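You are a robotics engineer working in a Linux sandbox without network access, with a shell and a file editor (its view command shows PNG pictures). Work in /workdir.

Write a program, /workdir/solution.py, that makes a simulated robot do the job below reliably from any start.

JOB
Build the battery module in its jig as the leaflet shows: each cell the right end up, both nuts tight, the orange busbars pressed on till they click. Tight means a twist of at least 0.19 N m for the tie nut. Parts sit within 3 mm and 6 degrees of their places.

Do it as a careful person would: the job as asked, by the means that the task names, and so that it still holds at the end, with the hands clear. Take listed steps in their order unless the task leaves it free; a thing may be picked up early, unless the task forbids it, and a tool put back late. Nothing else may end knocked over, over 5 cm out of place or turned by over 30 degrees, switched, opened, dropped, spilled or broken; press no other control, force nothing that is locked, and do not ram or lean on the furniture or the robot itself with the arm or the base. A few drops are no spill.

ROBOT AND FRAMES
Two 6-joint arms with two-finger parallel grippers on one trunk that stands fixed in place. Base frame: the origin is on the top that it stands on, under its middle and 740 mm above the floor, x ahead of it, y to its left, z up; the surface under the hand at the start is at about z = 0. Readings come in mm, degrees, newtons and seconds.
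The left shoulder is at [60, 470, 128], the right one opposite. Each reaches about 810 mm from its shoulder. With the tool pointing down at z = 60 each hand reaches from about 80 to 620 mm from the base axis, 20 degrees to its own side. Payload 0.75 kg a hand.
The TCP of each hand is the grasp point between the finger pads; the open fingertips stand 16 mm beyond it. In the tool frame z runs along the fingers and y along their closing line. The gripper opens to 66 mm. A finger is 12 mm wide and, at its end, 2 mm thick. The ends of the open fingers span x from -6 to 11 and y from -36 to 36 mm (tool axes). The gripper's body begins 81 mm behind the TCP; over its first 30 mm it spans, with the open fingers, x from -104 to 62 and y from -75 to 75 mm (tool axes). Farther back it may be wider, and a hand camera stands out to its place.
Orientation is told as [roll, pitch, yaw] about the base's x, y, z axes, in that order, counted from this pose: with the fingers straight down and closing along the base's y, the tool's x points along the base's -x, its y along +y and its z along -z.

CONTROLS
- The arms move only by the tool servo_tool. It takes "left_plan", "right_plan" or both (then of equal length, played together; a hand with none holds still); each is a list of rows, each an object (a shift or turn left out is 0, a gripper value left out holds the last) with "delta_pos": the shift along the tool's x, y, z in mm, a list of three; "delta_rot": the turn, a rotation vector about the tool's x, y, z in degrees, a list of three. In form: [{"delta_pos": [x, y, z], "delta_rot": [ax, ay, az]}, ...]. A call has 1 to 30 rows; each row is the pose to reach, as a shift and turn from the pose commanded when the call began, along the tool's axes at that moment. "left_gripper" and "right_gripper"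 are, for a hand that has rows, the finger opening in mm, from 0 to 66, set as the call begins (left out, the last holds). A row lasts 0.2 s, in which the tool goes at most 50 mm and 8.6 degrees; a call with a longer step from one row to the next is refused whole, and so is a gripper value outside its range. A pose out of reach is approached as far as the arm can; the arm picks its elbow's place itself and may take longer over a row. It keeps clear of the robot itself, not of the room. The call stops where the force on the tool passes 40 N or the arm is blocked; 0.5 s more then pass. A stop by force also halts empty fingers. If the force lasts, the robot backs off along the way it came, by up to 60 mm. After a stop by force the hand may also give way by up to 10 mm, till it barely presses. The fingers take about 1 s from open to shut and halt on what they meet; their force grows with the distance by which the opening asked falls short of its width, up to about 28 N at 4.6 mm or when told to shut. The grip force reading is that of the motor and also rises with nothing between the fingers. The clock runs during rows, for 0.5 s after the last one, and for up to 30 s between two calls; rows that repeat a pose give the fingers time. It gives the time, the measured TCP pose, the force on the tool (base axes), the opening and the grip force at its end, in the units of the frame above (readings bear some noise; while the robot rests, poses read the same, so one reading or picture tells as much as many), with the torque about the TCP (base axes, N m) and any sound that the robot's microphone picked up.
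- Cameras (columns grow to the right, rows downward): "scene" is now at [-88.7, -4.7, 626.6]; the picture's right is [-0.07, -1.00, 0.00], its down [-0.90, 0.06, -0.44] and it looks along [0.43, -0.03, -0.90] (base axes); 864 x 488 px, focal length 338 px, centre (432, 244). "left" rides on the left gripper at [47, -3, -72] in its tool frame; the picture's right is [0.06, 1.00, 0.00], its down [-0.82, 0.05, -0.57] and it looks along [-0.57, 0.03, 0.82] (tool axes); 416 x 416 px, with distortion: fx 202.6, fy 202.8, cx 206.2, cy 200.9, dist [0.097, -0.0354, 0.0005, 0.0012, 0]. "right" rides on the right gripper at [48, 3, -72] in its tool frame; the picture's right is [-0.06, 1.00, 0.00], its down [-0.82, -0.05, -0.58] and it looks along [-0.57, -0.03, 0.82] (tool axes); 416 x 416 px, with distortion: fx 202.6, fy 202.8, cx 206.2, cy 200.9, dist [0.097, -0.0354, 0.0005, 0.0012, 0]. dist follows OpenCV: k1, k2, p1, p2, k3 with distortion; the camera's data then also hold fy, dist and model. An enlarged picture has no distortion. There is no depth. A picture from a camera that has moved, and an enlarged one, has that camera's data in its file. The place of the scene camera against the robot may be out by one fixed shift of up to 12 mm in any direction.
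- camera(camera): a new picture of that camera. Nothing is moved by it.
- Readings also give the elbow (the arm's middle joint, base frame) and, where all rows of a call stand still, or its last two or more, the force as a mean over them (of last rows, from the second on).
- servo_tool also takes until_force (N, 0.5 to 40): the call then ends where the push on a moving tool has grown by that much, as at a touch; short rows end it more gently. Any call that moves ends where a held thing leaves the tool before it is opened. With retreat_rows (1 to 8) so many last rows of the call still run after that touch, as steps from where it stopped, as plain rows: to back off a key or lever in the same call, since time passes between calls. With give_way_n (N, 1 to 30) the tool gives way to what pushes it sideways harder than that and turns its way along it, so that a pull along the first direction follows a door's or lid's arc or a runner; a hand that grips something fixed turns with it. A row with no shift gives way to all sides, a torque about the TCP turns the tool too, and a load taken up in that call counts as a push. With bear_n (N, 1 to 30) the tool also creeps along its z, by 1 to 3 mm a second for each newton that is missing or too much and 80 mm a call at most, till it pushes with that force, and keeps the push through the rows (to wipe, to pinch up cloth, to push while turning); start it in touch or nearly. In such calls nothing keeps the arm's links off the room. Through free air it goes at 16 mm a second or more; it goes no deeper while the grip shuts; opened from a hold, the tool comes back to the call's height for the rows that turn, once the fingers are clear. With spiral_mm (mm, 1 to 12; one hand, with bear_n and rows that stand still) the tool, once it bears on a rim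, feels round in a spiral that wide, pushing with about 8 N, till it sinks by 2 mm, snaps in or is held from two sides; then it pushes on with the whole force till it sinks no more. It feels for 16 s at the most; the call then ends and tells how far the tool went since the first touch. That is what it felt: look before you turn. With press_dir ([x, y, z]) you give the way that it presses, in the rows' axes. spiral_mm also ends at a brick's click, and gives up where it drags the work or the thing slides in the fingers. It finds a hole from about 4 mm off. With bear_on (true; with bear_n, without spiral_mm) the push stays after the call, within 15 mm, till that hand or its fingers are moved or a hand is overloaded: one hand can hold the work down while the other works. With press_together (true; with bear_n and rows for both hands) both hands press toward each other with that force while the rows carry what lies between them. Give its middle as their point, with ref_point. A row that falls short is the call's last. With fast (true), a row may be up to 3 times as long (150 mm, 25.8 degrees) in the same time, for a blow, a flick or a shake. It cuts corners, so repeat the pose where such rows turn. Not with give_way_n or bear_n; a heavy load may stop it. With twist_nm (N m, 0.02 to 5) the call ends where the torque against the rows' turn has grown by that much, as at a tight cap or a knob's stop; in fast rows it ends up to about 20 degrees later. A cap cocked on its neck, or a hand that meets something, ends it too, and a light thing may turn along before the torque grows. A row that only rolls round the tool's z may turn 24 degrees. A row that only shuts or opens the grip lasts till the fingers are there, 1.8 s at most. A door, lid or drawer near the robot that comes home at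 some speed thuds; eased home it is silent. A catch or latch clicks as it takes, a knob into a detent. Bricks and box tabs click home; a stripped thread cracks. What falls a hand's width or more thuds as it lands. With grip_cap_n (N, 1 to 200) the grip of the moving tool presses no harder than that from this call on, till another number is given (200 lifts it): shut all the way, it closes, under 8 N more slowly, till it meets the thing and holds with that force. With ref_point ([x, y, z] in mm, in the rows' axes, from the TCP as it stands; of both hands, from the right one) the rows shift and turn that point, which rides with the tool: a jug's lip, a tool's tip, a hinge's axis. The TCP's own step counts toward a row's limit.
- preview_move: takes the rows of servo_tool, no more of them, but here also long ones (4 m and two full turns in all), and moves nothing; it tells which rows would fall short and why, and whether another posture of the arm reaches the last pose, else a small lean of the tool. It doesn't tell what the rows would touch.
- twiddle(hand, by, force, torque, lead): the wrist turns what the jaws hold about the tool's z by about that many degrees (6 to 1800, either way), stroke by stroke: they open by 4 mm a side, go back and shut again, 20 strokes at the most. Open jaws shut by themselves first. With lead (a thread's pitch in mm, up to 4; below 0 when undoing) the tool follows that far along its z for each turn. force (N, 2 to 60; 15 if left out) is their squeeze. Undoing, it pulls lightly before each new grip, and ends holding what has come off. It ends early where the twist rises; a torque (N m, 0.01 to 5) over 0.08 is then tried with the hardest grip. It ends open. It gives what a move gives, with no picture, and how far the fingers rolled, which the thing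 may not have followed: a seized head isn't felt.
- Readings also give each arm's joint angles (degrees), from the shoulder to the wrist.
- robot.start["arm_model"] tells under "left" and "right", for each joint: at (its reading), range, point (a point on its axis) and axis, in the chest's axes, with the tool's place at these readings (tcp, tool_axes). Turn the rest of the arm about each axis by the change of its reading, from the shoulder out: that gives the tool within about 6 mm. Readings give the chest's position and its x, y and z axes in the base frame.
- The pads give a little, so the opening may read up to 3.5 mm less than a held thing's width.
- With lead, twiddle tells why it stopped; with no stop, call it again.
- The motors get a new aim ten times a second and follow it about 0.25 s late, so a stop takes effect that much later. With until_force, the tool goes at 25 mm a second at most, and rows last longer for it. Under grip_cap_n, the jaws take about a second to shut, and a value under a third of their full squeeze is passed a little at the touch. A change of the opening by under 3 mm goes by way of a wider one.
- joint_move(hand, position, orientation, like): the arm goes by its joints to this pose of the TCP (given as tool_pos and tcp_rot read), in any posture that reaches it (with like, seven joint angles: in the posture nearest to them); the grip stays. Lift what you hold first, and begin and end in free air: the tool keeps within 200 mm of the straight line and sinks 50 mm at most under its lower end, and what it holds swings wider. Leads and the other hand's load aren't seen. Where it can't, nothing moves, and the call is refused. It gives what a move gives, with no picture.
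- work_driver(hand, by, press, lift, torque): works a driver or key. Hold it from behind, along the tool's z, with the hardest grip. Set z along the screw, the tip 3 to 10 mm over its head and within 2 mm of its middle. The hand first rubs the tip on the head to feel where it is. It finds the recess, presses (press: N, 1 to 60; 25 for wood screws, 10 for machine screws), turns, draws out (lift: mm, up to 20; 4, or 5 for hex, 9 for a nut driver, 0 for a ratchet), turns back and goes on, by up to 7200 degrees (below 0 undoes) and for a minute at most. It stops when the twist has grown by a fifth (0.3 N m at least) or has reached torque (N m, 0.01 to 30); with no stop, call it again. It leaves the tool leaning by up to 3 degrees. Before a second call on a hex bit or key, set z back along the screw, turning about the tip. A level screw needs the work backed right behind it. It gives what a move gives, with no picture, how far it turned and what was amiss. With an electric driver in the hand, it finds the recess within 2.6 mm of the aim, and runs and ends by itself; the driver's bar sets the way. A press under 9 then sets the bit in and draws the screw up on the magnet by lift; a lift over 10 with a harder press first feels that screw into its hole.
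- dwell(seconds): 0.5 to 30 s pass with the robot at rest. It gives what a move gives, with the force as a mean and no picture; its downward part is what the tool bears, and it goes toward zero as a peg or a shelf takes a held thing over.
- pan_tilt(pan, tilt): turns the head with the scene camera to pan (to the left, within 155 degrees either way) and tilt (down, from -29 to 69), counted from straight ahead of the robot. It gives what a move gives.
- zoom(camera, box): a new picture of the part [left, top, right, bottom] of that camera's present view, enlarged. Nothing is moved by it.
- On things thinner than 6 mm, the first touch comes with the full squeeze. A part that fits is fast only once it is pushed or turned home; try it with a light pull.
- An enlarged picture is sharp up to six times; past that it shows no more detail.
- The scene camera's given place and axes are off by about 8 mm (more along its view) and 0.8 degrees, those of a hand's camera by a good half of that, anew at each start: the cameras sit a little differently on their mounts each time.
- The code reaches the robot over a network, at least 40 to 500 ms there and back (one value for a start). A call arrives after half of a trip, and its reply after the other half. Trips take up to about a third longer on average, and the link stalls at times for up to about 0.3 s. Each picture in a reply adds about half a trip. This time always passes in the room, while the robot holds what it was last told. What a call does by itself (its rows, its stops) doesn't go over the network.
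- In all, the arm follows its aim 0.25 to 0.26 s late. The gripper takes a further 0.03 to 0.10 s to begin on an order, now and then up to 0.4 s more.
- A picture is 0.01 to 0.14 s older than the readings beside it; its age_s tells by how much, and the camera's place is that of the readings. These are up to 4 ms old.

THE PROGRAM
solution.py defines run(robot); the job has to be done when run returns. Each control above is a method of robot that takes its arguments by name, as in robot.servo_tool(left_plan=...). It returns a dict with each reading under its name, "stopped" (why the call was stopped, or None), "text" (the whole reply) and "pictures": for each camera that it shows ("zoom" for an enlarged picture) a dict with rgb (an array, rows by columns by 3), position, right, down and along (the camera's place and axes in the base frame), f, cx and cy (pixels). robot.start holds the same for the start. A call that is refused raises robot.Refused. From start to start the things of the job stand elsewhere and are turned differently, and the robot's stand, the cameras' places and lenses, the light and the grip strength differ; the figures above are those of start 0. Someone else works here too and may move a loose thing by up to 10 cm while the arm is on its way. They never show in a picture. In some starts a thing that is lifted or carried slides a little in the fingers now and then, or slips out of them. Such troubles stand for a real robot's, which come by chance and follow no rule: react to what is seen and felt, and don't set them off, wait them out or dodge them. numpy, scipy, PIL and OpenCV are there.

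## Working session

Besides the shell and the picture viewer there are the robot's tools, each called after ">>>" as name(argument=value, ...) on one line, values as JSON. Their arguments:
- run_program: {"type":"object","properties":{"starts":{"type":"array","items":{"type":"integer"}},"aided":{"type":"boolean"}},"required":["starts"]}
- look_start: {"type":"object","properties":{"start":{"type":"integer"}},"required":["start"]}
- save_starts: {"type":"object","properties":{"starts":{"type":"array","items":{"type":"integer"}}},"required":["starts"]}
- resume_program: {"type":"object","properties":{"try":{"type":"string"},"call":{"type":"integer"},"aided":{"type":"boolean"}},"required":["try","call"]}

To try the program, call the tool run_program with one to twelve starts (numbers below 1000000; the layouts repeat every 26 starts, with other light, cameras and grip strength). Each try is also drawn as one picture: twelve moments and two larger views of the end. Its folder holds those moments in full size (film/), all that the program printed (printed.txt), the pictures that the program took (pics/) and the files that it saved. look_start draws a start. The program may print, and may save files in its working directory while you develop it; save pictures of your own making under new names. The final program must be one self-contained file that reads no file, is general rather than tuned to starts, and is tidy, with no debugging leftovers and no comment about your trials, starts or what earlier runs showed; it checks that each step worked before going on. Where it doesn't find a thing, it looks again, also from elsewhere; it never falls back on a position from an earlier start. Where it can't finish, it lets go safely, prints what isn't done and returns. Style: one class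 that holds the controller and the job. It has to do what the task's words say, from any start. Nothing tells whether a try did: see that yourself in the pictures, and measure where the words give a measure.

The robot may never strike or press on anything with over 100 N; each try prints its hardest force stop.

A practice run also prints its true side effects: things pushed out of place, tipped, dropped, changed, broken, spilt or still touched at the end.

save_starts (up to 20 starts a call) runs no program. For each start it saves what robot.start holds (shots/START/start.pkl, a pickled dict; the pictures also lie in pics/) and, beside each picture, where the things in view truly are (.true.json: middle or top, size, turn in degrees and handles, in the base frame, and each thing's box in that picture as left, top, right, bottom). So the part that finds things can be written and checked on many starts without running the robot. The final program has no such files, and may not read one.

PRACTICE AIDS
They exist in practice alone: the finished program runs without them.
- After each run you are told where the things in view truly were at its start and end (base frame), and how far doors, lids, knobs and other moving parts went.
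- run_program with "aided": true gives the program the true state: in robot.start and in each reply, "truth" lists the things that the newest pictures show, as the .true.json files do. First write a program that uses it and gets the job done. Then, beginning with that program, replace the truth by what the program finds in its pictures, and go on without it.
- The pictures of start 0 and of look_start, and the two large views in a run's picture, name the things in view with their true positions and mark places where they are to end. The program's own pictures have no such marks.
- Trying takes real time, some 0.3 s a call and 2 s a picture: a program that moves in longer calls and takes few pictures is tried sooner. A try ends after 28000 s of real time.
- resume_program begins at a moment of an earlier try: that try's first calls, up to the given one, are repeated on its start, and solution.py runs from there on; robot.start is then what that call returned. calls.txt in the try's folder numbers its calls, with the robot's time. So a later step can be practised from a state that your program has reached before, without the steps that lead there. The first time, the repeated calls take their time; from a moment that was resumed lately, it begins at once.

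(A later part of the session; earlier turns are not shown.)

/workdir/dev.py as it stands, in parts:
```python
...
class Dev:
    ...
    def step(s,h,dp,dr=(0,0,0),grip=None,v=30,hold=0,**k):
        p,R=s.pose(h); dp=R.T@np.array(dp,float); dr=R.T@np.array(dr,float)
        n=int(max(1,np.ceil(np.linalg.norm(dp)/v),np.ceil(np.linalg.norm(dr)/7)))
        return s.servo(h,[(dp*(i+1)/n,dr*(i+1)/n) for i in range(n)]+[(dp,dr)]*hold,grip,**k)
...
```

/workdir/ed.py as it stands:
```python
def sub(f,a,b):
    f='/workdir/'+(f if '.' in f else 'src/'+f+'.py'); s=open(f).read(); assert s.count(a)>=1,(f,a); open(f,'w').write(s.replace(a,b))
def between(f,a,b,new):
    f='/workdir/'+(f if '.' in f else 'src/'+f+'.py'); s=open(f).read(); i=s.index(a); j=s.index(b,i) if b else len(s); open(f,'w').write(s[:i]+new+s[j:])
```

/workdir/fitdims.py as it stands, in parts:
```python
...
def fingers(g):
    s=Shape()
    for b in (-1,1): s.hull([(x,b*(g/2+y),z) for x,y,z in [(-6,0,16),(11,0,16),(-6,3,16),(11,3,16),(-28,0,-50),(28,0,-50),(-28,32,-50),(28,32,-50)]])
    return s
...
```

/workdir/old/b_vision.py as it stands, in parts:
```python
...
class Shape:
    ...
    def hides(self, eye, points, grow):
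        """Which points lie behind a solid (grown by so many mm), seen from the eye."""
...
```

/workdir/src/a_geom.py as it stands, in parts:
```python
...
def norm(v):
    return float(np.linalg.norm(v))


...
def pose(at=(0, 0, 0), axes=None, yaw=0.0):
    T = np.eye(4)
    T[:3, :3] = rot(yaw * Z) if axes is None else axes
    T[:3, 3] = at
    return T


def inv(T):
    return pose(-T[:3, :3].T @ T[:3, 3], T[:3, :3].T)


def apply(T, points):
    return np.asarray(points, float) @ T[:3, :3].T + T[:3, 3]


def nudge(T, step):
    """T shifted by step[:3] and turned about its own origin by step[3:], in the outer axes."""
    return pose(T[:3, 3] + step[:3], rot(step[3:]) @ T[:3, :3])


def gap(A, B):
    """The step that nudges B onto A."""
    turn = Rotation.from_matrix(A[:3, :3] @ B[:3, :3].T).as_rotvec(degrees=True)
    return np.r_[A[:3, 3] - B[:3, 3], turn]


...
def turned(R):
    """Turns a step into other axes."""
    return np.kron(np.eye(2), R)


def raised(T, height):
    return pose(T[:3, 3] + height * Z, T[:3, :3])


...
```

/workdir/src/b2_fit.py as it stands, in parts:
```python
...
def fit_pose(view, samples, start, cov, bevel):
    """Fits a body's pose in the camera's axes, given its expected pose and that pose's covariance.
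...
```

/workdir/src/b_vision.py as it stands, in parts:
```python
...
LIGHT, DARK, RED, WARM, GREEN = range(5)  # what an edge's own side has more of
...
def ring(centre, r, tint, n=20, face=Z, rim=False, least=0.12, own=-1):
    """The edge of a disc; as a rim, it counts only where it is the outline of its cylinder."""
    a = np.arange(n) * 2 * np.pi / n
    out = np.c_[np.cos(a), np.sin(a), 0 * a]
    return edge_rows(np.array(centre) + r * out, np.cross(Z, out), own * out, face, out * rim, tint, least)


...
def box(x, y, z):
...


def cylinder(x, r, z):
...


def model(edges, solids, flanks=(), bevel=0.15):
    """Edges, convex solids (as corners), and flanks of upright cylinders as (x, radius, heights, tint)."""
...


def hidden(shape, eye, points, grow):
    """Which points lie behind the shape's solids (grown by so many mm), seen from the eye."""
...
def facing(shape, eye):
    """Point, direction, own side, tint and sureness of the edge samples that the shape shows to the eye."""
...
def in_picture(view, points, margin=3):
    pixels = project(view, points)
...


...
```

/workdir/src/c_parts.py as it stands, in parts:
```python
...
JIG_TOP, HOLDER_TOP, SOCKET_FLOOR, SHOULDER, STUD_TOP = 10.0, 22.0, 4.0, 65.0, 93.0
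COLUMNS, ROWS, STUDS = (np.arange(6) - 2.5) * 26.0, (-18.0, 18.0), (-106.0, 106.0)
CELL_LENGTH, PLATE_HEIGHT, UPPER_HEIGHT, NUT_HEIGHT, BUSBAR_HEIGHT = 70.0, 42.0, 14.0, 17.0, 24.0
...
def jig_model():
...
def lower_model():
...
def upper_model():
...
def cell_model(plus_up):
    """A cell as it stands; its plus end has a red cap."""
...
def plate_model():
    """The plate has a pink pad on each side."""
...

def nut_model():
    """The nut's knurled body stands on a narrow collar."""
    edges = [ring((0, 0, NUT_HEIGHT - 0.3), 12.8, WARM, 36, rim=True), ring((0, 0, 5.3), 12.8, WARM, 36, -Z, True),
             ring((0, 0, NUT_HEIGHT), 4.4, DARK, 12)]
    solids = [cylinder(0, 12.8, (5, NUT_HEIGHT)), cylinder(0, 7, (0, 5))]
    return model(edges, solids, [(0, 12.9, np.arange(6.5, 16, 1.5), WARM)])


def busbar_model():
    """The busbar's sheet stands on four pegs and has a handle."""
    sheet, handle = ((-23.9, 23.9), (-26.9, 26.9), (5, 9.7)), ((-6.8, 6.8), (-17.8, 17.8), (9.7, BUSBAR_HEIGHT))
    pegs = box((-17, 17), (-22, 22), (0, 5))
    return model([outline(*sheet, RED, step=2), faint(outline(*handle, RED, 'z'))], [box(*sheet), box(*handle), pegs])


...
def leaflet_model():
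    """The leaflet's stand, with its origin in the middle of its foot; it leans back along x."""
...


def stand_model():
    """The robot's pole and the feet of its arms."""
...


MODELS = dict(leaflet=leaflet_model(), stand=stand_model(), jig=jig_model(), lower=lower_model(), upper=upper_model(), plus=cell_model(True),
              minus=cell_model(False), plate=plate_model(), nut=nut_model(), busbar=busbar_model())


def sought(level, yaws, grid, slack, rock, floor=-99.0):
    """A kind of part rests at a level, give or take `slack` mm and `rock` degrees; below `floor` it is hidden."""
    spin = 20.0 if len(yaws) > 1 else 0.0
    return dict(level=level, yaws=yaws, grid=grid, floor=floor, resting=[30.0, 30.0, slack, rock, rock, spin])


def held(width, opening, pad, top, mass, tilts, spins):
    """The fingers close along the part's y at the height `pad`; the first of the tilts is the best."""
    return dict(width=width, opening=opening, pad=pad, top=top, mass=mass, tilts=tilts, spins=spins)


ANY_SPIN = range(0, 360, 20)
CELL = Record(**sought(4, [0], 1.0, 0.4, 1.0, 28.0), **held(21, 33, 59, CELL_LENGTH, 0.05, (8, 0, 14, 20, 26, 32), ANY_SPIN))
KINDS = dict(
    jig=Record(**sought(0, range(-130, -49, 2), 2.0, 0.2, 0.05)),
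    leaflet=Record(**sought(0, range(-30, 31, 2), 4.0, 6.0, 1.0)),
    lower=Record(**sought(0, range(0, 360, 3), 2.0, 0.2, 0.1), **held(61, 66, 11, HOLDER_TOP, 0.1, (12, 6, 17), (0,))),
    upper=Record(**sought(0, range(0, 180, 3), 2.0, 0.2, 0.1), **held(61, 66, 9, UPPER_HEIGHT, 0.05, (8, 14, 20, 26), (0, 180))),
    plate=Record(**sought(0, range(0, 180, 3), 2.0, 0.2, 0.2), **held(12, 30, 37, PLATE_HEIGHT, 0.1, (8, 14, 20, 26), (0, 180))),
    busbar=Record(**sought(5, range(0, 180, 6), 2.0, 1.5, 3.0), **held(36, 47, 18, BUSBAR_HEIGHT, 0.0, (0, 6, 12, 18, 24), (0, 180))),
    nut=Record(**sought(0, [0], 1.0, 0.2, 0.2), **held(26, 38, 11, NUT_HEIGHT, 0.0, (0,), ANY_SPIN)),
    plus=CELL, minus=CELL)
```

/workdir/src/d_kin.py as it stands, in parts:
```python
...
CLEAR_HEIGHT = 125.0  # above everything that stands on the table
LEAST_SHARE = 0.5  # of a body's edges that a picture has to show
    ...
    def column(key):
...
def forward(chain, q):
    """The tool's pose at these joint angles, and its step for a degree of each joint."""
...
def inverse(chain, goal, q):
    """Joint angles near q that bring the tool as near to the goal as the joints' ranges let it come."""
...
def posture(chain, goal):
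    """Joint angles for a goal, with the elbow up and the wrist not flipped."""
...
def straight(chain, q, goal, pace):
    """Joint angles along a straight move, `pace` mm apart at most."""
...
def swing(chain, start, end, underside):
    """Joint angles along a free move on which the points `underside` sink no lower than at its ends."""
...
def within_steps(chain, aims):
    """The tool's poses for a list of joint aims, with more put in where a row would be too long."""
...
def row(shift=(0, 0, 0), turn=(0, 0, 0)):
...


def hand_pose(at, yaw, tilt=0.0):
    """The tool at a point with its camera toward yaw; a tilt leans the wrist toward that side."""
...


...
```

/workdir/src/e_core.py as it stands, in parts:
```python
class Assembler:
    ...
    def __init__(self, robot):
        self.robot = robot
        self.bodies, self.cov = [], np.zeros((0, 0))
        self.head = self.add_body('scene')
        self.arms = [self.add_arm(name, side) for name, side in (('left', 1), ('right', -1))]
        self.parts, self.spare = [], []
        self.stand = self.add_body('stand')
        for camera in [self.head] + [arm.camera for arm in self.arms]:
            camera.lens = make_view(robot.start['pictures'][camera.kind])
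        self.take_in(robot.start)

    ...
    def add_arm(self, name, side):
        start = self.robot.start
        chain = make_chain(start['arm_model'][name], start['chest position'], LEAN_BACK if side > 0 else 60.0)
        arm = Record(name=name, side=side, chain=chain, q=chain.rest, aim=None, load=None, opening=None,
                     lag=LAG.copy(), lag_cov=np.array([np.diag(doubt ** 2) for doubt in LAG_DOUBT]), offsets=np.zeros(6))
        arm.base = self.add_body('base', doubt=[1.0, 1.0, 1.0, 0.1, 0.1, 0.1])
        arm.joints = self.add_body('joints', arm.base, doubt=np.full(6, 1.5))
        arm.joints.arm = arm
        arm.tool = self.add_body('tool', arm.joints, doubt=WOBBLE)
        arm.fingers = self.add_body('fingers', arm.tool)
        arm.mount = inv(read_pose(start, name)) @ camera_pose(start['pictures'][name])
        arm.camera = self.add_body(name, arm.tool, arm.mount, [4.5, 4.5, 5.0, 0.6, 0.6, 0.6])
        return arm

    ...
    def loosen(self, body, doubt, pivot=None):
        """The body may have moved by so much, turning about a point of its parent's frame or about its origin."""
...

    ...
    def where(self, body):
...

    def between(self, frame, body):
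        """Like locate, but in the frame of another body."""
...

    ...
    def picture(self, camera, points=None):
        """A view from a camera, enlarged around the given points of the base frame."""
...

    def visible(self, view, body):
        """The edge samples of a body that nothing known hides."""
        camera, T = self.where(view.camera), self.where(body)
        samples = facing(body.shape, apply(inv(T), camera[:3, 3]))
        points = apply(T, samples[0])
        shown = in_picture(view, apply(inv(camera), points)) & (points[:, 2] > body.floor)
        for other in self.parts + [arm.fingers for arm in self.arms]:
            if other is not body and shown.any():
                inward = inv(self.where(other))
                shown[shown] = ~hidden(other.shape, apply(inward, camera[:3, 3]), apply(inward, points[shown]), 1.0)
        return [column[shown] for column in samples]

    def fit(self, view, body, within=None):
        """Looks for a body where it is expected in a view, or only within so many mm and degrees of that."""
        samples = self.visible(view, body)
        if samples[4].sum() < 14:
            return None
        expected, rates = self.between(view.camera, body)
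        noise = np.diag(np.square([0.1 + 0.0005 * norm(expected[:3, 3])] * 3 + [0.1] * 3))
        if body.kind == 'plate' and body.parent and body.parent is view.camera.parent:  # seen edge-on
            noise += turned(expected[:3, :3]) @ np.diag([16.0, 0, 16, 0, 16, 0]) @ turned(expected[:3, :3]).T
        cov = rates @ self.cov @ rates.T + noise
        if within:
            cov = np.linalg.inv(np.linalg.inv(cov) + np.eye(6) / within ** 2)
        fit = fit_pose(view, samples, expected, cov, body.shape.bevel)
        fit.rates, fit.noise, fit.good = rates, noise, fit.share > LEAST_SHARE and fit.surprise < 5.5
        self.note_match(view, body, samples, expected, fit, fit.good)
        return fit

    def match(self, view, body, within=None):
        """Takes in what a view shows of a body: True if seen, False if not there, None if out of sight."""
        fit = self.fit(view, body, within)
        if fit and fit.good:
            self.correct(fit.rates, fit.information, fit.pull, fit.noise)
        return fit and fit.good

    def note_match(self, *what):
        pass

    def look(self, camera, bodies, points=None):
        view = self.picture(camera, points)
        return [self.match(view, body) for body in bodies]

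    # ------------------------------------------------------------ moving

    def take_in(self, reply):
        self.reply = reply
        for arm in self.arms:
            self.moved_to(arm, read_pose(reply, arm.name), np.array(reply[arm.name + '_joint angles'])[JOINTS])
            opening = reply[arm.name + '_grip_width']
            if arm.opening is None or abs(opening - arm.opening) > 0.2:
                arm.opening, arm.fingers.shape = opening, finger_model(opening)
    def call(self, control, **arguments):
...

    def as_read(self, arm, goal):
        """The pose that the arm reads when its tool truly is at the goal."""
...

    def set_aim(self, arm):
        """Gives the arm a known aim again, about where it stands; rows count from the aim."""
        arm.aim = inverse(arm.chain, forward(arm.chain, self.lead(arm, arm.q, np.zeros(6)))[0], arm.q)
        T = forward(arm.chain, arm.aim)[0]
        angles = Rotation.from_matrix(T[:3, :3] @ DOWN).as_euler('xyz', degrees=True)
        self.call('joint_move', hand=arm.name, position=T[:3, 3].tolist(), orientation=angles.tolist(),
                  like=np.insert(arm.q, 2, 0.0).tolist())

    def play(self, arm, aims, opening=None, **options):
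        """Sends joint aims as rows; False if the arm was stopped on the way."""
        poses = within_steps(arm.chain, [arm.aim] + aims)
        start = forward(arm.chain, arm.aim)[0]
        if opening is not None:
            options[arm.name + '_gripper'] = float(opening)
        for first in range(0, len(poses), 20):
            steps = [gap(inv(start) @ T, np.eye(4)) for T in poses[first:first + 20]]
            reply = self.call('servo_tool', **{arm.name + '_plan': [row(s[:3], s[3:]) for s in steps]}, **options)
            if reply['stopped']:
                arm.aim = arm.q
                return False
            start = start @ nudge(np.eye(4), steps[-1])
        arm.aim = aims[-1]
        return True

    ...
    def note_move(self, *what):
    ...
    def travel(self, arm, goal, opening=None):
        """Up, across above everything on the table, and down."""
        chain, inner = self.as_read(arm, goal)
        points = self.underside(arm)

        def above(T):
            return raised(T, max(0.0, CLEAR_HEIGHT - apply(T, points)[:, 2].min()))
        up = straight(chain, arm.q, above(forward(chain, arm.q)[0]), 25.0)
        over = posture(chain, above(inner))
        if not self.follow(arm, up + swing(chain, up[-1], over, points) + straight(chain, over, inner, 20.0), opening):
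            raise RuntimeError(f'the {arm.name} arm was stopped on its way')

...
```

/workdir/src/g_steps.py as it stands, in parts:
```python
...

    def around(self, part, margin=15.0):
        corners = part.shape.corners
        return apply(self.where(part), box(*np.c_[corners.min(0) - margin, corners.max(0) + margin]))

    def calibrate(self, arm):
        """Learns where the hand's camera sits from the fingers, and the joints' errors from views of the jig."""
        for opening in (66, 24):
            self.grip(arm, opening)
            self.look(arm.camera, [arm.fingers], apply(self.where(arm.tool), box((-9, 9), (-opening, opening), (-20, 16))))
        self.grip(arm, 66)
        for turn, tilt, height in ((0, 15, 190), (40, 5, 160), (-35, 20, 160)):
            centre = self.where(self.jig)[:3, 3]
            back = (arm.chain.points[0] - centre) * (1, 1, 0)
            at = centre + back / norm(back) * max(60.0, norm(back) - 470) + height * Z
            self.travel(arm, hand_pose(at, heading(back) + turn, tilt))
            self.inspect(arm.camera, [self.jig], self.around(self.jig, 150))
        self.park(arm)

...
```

View /workdir/pics/m.png

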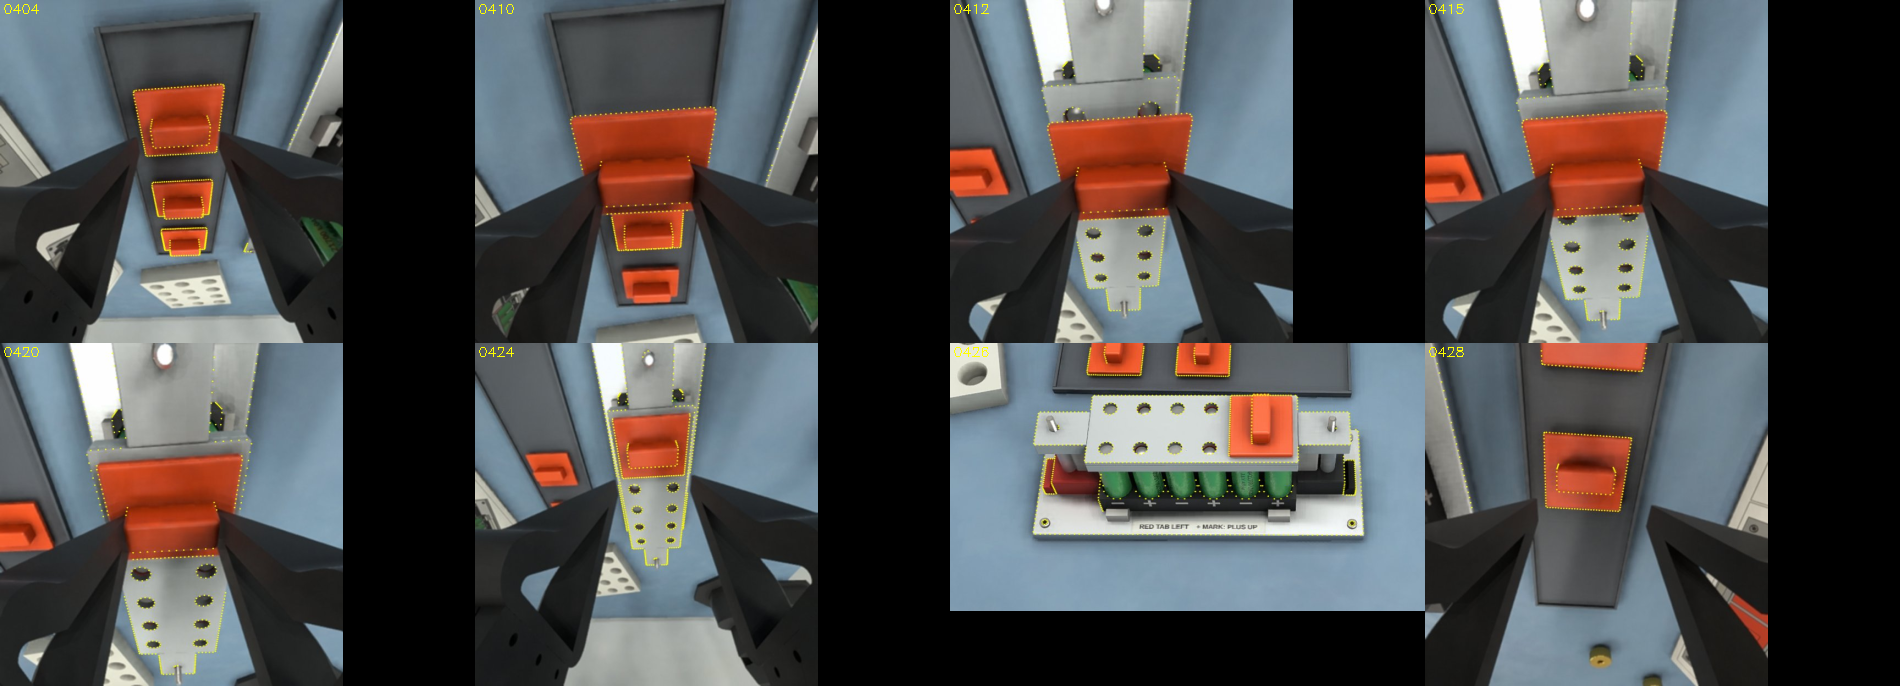

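```bash
cd /workdir && cp -r src old/src_v1 && python - <<'EOF'
from ed import *
# ---- parts
between('c_parts', "def nut_model", "def busbar_model", '''def nut_model():
    """The nut's knurled body stands on a narrow collar."""
    edges = [ring((0, 0, NUT_HEIGHT - 0.3), 12.7, WARM, 36, rim=True), ring((0, 0, 6.2), 12.7, WARM, 36, -Z, True),
             ring((0, 0, NUT_HEIGHT), 4.2, DARK, 8)]
    solids = [cylinder(0, 12.7, (6, NUT_HEIGHT)), cylinder(0, 7, (0, 6))]
    return model(edges, solids, [(0, 12.7, np.arange(7.5, 16, 1.5), WARM)])


''')
between('c_parts', "MODELS = dict(", None, '''MODELS = dict(leaflet=leaflet_model(), stand=stand_model(), jig=jig_model(), lower=lower_model(), upper=upper_model(),
              plus=cell_model(True), minus=cell_model(False), plate=plate_model(), nut=nut_model(),
              busbar=busbar_model())


def sought(level, yaws, grid, slack, rock, floor=-99.0):
    """A kind of part rests at a level, give or take `slack` mm and `rock` degrees; below `floor` it is hidden."""
    spin = 20.0 if len(yaws) > 1 else 0.0
    return dict(level=level, yaws=yaws, grid=grid, floor=floor, resting=[30.0, 30.0, slack, rock, rock, spin])


def held(width, opening, pad, top, mass, tilts, spins):
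    """The fingers close along the part's y at the height `pad`; the first of the tilts is the best."""
    return dict(width=width, opening=opening, pad=pad, top=top, mass=mass, tilts=tilts, spins=spins)


def fitted(approach, mouth, stages, play, ends=(0,), rest=0.0):
    """Heights over the seat: where the part arrives, where it may catch, where it is lowered to, where it rests.

    At its mouth, the points `ends` along its underside have to be right within `play` mm.
    """
    return dict(approach=approach, mouth=mouth, stages=stages, play=play, keys=box(ends, (0,), (0,)), rest=rest)


ANY_SPIN, TILTS = range(0, 360, 20), (8, 0, 14, 20, 26, 32)
CELL = Record(**sought(4, [0], 1.0, 0.4, 1.0, 28.0), **held(21, 33, 59, CELL_LENGTH, 0.05, TILTS, ANY_SPIN),
              **fitted(82, 18, (11, -2), 0.7))
KINDS = dict(  # in the order in which they are sought
    jig=Record(**sought(0, range(-130, -49, 2), 2.0, 0.2, 0.05)),
    leaflet=Record(**sought(0, range(-30, 31, 2), 4.0, 6.0, 1.0)),
    lower=Record(**sought(0, range(0, 360, 3), 2.0, 0.2, 0.1), **held(61, 66, 11, HOLDER_TOP, 0.1, (12, 6, 17), (0,)),
                 **fitted(45, 10, (2, -3), 1.0, (-100, 100))),
    upper=Record(**sought(0, range(0, 180, 3), 2.0, 0.2, 0.1), **held(61, 66, 9, UPPER_HEIGHT, 0.05, TILTS, (0, 180)),
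                 **fitted(50, 28, (20, 10, -3), 0.8, STUDS)),
    plus=CELL,
    minus=CELL,
    plate=Record(**sought(0, range(0, 180, 3), 2.0, 0.2, 0.2), **held(12, 30, 37, PLATE_HEIGHT, 0.1, TILTS, (0, 180)),
                 **fitted(82, 52, (37, 21), 0.8, (-85, 85))),
    busbar=Record(**sought(5, range(0, 180, 6), 2.0, 1.5, 3.0), **held(36, 47, 18, BUSBAR_HEIGHT, 0, TILTS, (0, 180)),
                  **fitted(30, 5, (-3, -8, -14, -20), 0.8, (-13, 13))),
    nut=Record(**sought(0, [0], 1.0, 0.2, 0.2), **held(26, 38, 11, NUT_HEIGHT, 0, (0,), ANY_SPIN),
               **fitted(40, 14, (3,), 0.8, rest=6.0)))


def places(name, kind, on, spots):
    return [Record(name=name, kind=kind, on=on, seat=pose(spot)) for spot in spots]


LEAFLET = (places('the lower holder', 'lower', 'jig', [JIG_TOP * Z])
           + places('a minus-up cell', 'minus', 'lower', box(COLUMNS[4::-2], ROWS, [SOCKET_FLOOR]))
           + places('a plus-up cell', 'plus', 'lower', box(COLUMNS[5::-2], ROWS, [SOCKET_FLOOR]))
           + places('the cooling plate', 'plate', 'lower', [HOLDER_TOP * Z])
           + places('the upper holder', 'upper', 'lower', [SHOULDER * Z])
           + places('a tie nut', 'nut', 'upper', box(STUDS[::-1], [0], [UPPER_HEIGHT]))
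           + places('a busbar', 'busbar', 'upper', box((-52, 0, 52), [0], [UPPER_HEIGHT - 4.5])))
PITCH, STROKE = 1.0, 170.0  # of the nuts' thread, and of the wrist that turns them
TIGHT = 0.4  # N m as read, which includes the wrist's friction
''')
# ---- core
sub('e_core', "        self.parts, self.spare = [], []\n", "        self.parts, self.spare = [], []\n        self.todo, self.built = list(LEAFLET), {}\n")
sub('e_core', "aim=None, load=None, opening=None,\n", "aim=None, load=None, opening=None, parked=False,\n")
between('e_core', "    def visible(", "    def match(", '''    def visible(self, view, body):
        """The edge samples of a body that nothing known hides."""
        camera, T = self.where(view.camera), self.where(body)
        samples = facing(body.shape, apply(inv(T), camera[:3, 3]))
        points = apply(T, samples[0])
        shown = in_picture(view, apply(inv(camera), points)) & (points[:, 2] > body.floor)
        if body.kind == 'plate' and body.parent and body.parent is view.camera.parent:  # seen end-on
            shown &= abs(samples[1][:, 0]) > 0.7
        for other in self.parts + [arm.fingers for arm in self.arms]:
            if other is not body and shown.any():
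                inward = inv(self.where(other))
                eye, ends = apply(inward, camera[:3, 3]), apply(inward, points[shown])
                if other.kind == body.kind == 'busbar':  # an edge does not show against the same colour either
                    ends = 2 * ends - eye
                shown[shown] = ~hidden(other.shape, eye, ends, 1.0)
        return [column[shown] for column in samples]

    def fit(self, view, body, within=None):
        """Looks for a body where it is expected in a view, or only within so many mm and degrees of that."""
        samples = self.visible(view, body)
        if samples[4].sum() < 14:
            return None
        expected, rates = self.between(view.camera, body)
        noise = np.diag(np.square([0.1 + 0.0005 * norm(expected[:3, 3])] * 3 + [0.1] * 3))
        if body.kind == 'plate' and body.parent and body.parent.kind == 'tool':
            blind = [0, 9, 0, 9, 0, 9] if view.camera is self.head else [16, 0, 16, 0, 16, 0]  # side-on or end-on
            noise += turned(expected[:3, :3]) @ np.diag(blind) @ turned(expected[:3, :3]).T
        cov = rates @ self.cov @ rates.T + noise
        if within:
            cov = np.linalg.inv(np.linalg.inv(cov) + np.eye(6) / within ** 2)
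        fit = fit_pose(view, samples, expected, cov, body.shape.bevel)
        fit.rates, fit.noise, fit.good = rates, noise, fit.share > LEAST_SHARE and fit.surprise < 5.5
        self.note_match(view, body, samples, expected, fit, fit.good)  #dev
        return fit

''')
between('e_core', "    def note_match(", "    # ------------------------------------------------------------ moving", '''    def around(self, part, margin=15.0):
        corners = part.shape.corners
        return apply(self.where(part), box(*np.c_[corners.min(0) - margin, corners.max(0) + margin]))

    def inspect(self, camera, part, points):
        """Whether a picture around some points shows a part; whatever else is near is matched too."""
        near = [other for other in self.parts if other is not part and other.kind != 'leaflet'
                and norm(self.where(other)[:3, 3] - points.mean(0)) < 170]
        landmarks = []
        if camera is self.head:
            self.loosen(camera, [1.5, 1.5, 1.5, 0.1, 0.1, 0.1])
            landmarks = [other for other in near if other.kind in ('jig', 'lower')]
        view = self.picture(camera, points)
        order = landmarks + [part] + [other for other in near if other not in landmarks]
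        return [self.match(view, body) for body in order][len(landmarks)]

''')
between('e_core', "    def play(", None, '''    def play(self, arm, aims, opening=None):
        """Sends joint aims as rows; False if the arm was stopped on the way."""
        poses = within_steps(arm.chain, [arm.aim] + aims)
        start = forward(arm.chain, arm.aim)[0]
        grip = {} if opening is None else {arm.name + '_gripper': float(opening)}
        for first in range(0, len(poses), 20):
            steps = [gap(inv(start) @ T, np.eye(4)) for T in poses[first:first + 20]]
            if not self.servo(arm, [row(step[:3], step[3:]) for step in steps], **grip):
                return False
            start = start @ nudge(np.eye(4), steps[-1])
        arm.aim = aims[-1]
        return True

    def servo(self, arm, rows, **options):
        """One call of rows; after a stop, the arm's aim is where it stands."""
        stopped = self.call('servo_tool', **{arm.name + '_plan': rows}, **options)['stopped']
        if stopped:
            arm.aim, arm.stopped = arm.q, True
        return not stopped

    def roll(self, arm, angle, **options):
        """Turns only the last joint; False if it was stopped."""
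        aim, count = arm.aim + angle * np.eye(6)[5], int(abs(angle) / 20) + 1
        rows = [row(turn=angle * min(k / count, 1.0) * Z) for k in range(1, count + 2)]
        done = self.servo(arm, rows, **options)
        arm.aim = aim if done else arm.aim
        return done

    def lag_terms(self, arm, q, ways):
        return lag_terms(arm.chain, q, ways, KINDS[arm.load.kind].mass if arm.load else 0.0)

    def lead(self, arm, q, ways):
        """The aim at which joints that move these ways come to rest at q."""
        return q + (self.lag_terms(arm, q, ways) * arm.lag).sum(1)

    def follow(self, arm, path, opening=None, free=True):
        """Leads each joint along a path by as much as it trails; free moves also teach how much that is."""
        start, steps, arm.parked = arm.q, np.diff([arm.q] + path, axis=0), False
        ways = np.clip(steps * len(path) / 0.08, -1, 1)
        aims = [self.lead(arm, q, way) for q, way in zip([start] + path, [ways[0], *ways])]
        done = self.play(arm, aims + aims[-1:], opening)
        self.note_move(arm, start, path[-1], ways[-1], free)  #dev
        if free and (not done or abs(path[-1] - arm.q).max() > 6):
            arm.stopped = True
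            raise RuntimeError(f'the {arm.name} arm did not get where it was sent')
        if free:
            terms = self.lag_terms(arm, arm.q, ways[-1])
            for lag, cov, term, miss in zip(arm.lag, arm.lag_cov, terms, path[-1] - arm.q):
                cov[0, 0] += 0.05 ** 2
                gain = cov @ term / (term @ cov @ term + 0.18 ** 2) * abs(term[2])
                lag += gain * np.clip(miss, -1.0, 1.0)
                cov -= np.outer(gain, term @ cov)

    def move(self, arm, goal, pace=20.0, free=True):
        """A straight move of the tool; one that is not free may touch something."""
        chain, inner = self.as_read(arm, goal)
        self.follow(arm, straight(chain, arm.q, inner, pace), free=free)

    def lift(self, arm, height):
        """Up and out of touch."""
        self.move(arm, raised(self.where(arm.tool), height), 8.0, free=False)

    def settle(self, arm, goal, points, tolerance):
        """Moves again until some points of the tool's frame are where the goal has them."""
        for _ in range(8):
            miss = apply(self.where(arm.tool), points) - apply(goal, points)
            if np.linalg.norm(miss * (1, 1, 0.35), axis=1).max() < tolerance:
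                return
            self.move(arm, goal)

    def travel(self, arm, goal, opening=None):
        """Up, across above everything on the table, and down, with the other arm out of the way."""
        if arm.stopped:
            self.set_aim(arm)
        chain, inner = self.as_read(arm, goal)
        load = [apply(arm.load.T, arm.load.shape.corners)] if arm.load else []
        points = np.vstack([arm.fingers.shape.corners] + load)

        def above(T):
            return raised(T, max(0.0, CLEAR_HEIGHT - apply(T, points)[:, 2].min()))
        up = straight(chain, arm.q, above(forward(chain, arm.q)[0]), 25.0)
        over = posture(chain, above(inner))
        self.follow(arm, up + swing(chain, up[-1], over, points) + straight(chain, over, inner, 20.0), opening)

    def grip(self, arm, opening):
        self.play(arm, [arm.aim] * (5 if opening == 0 else 3), opening)

    def park(self, but=None):
        for arm in self.arms:
            if arm is not but and not arm.parked:
                self.travel(arm, hand_pose((330, 440 * arm.side, 230), 180))
                arm.parked = True
''')
sub('e_core', "opening=None, parked=False,\n", "opening=None,\n                     parked=False, stopped=True,\n")
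sub('e_core', """        arm.aim = inverse(arm.chain, forward(arm.chain, self.lead(arm, arm.q, np.zeros(6)))[0], arm.q)
""", """        arm.aim, arm.stopped = self.lead(arm, arm.q, np.zeros(6)).clip(arm.chain.low, arm.chain.high), False
""")
sub('e_core', "Up, across above everything on the table, and down, with the other arm out of the way.", "Up, across above everything on the table, and down.")
EOF
sed -n 1,30p src/e_core.py; grep -n "set_aim" -A8 src/e_core.py | head -30; python -c "
import pickle
from lib import *
n,st,rep=pickle.load(open('runs/025_start1/cp_bus_over0.pkl','rb')); print(rep.keys())"
```

```text
class Assembler:
    """Estimates where everything is, steers the arms and does the job."""

    def __init__(self, robot):
        self.robot = robot
        self.bodies, self.cov = [], np.zeros((0, 0))
        self.head = self.add_body('scene')
        self.arms = [self.add_arm(name, side) for name, side in (('left', 1), ('right', -1))]
        self.parts, self.spare = [], []
        self.todo, self.built = list(LEAFLET), {}
        self.stand = self.add_body('stand')
        for camera in [self.head] + [arm.camera for arm in self.arms]:
            camera.lens = make_view(robot.start['pictures'][camera.kind])
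        self.take_in(robot.start)

    # ------------------------------------------------------------ the filter
    # A body has a pose T in its parent's frame and six entries in the filter: a shift and a turn.

    def add_body(self, kind, parent=None, T=None, doubt=np.zeros(6)):
        size = len(self.cov)
        body = Record(kind=kind, slot=slice(size, size + 6), shape=MODELS.get(kind), arm=None, floor=-99.0)
        self.bodies.append(body)
        self.cov = np.pad(self.cov, (0, 6))
        self.put(body, parent, np.eye(4) if T is None else T, doubt)
        return body

    def add_arm(self, name, side):
        start = self.robot.start
195:    def set_aim(self, arm):
196-        """Gives the arm a known aim again, about where it stands; rows count from the aim."""
197-        arm.aim, arm.stopped = self.lead(arm, arm.q, np.zeros(6)).clip(arm.chain.low, arm.chain.high), False
198-        T = forward(arm.chain, arm.aim)[0]
199-        angles = Rotation.from_matrix(T[:3, :3] @ DOWN).as_euler('xyz', degrees=True)
200-        self.call('joint_move', hand=arm.name, position=T[:3, 3].tolist(), orientation=angles.tolist(),
201-                  like=np.insert(arm.q, 2, 0.0).tolist())
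202-
203-    def play(self, arm, aims, opening=None):
--
276:            self.set_aim(arm)
277-        chain, inner = self.as_read(arm, goal)
278-        load = [apply(arm.load.T, arm.load.shape.corners)] if arm.load else []
279-        points = np.vstack([arm.fingers.shape.corners] + load)
280-
281-        def above(T):
282-            return raised(T, max(0.0, CLEAR_HEIGHT - apply(T, points)[:, 2].min()))
283-        up = straight(chain, arm.q, above(forward(chain, arm.q)[0]), 25.0)
284-        over = posture(chain, above(inner))
dict_keys(['stopped', 'text', 't', 'left_tool_pos', 'left_tcp_rot', 'left_force', 'left_moment', 'left_grip_width', 'left_grasp_force', 'left_joint angles', 'left_elbow', 'right_tool_pos', 'right_tcp_rot', 'right_force', 'right_moment', 'right_grip_width', 'right_grasp_force', 'right_joint angles', 'right_elbow', "left joints allow a turn about the tool's z of", 'chest position', 'chest axes', 'head pan, tilt'])
```

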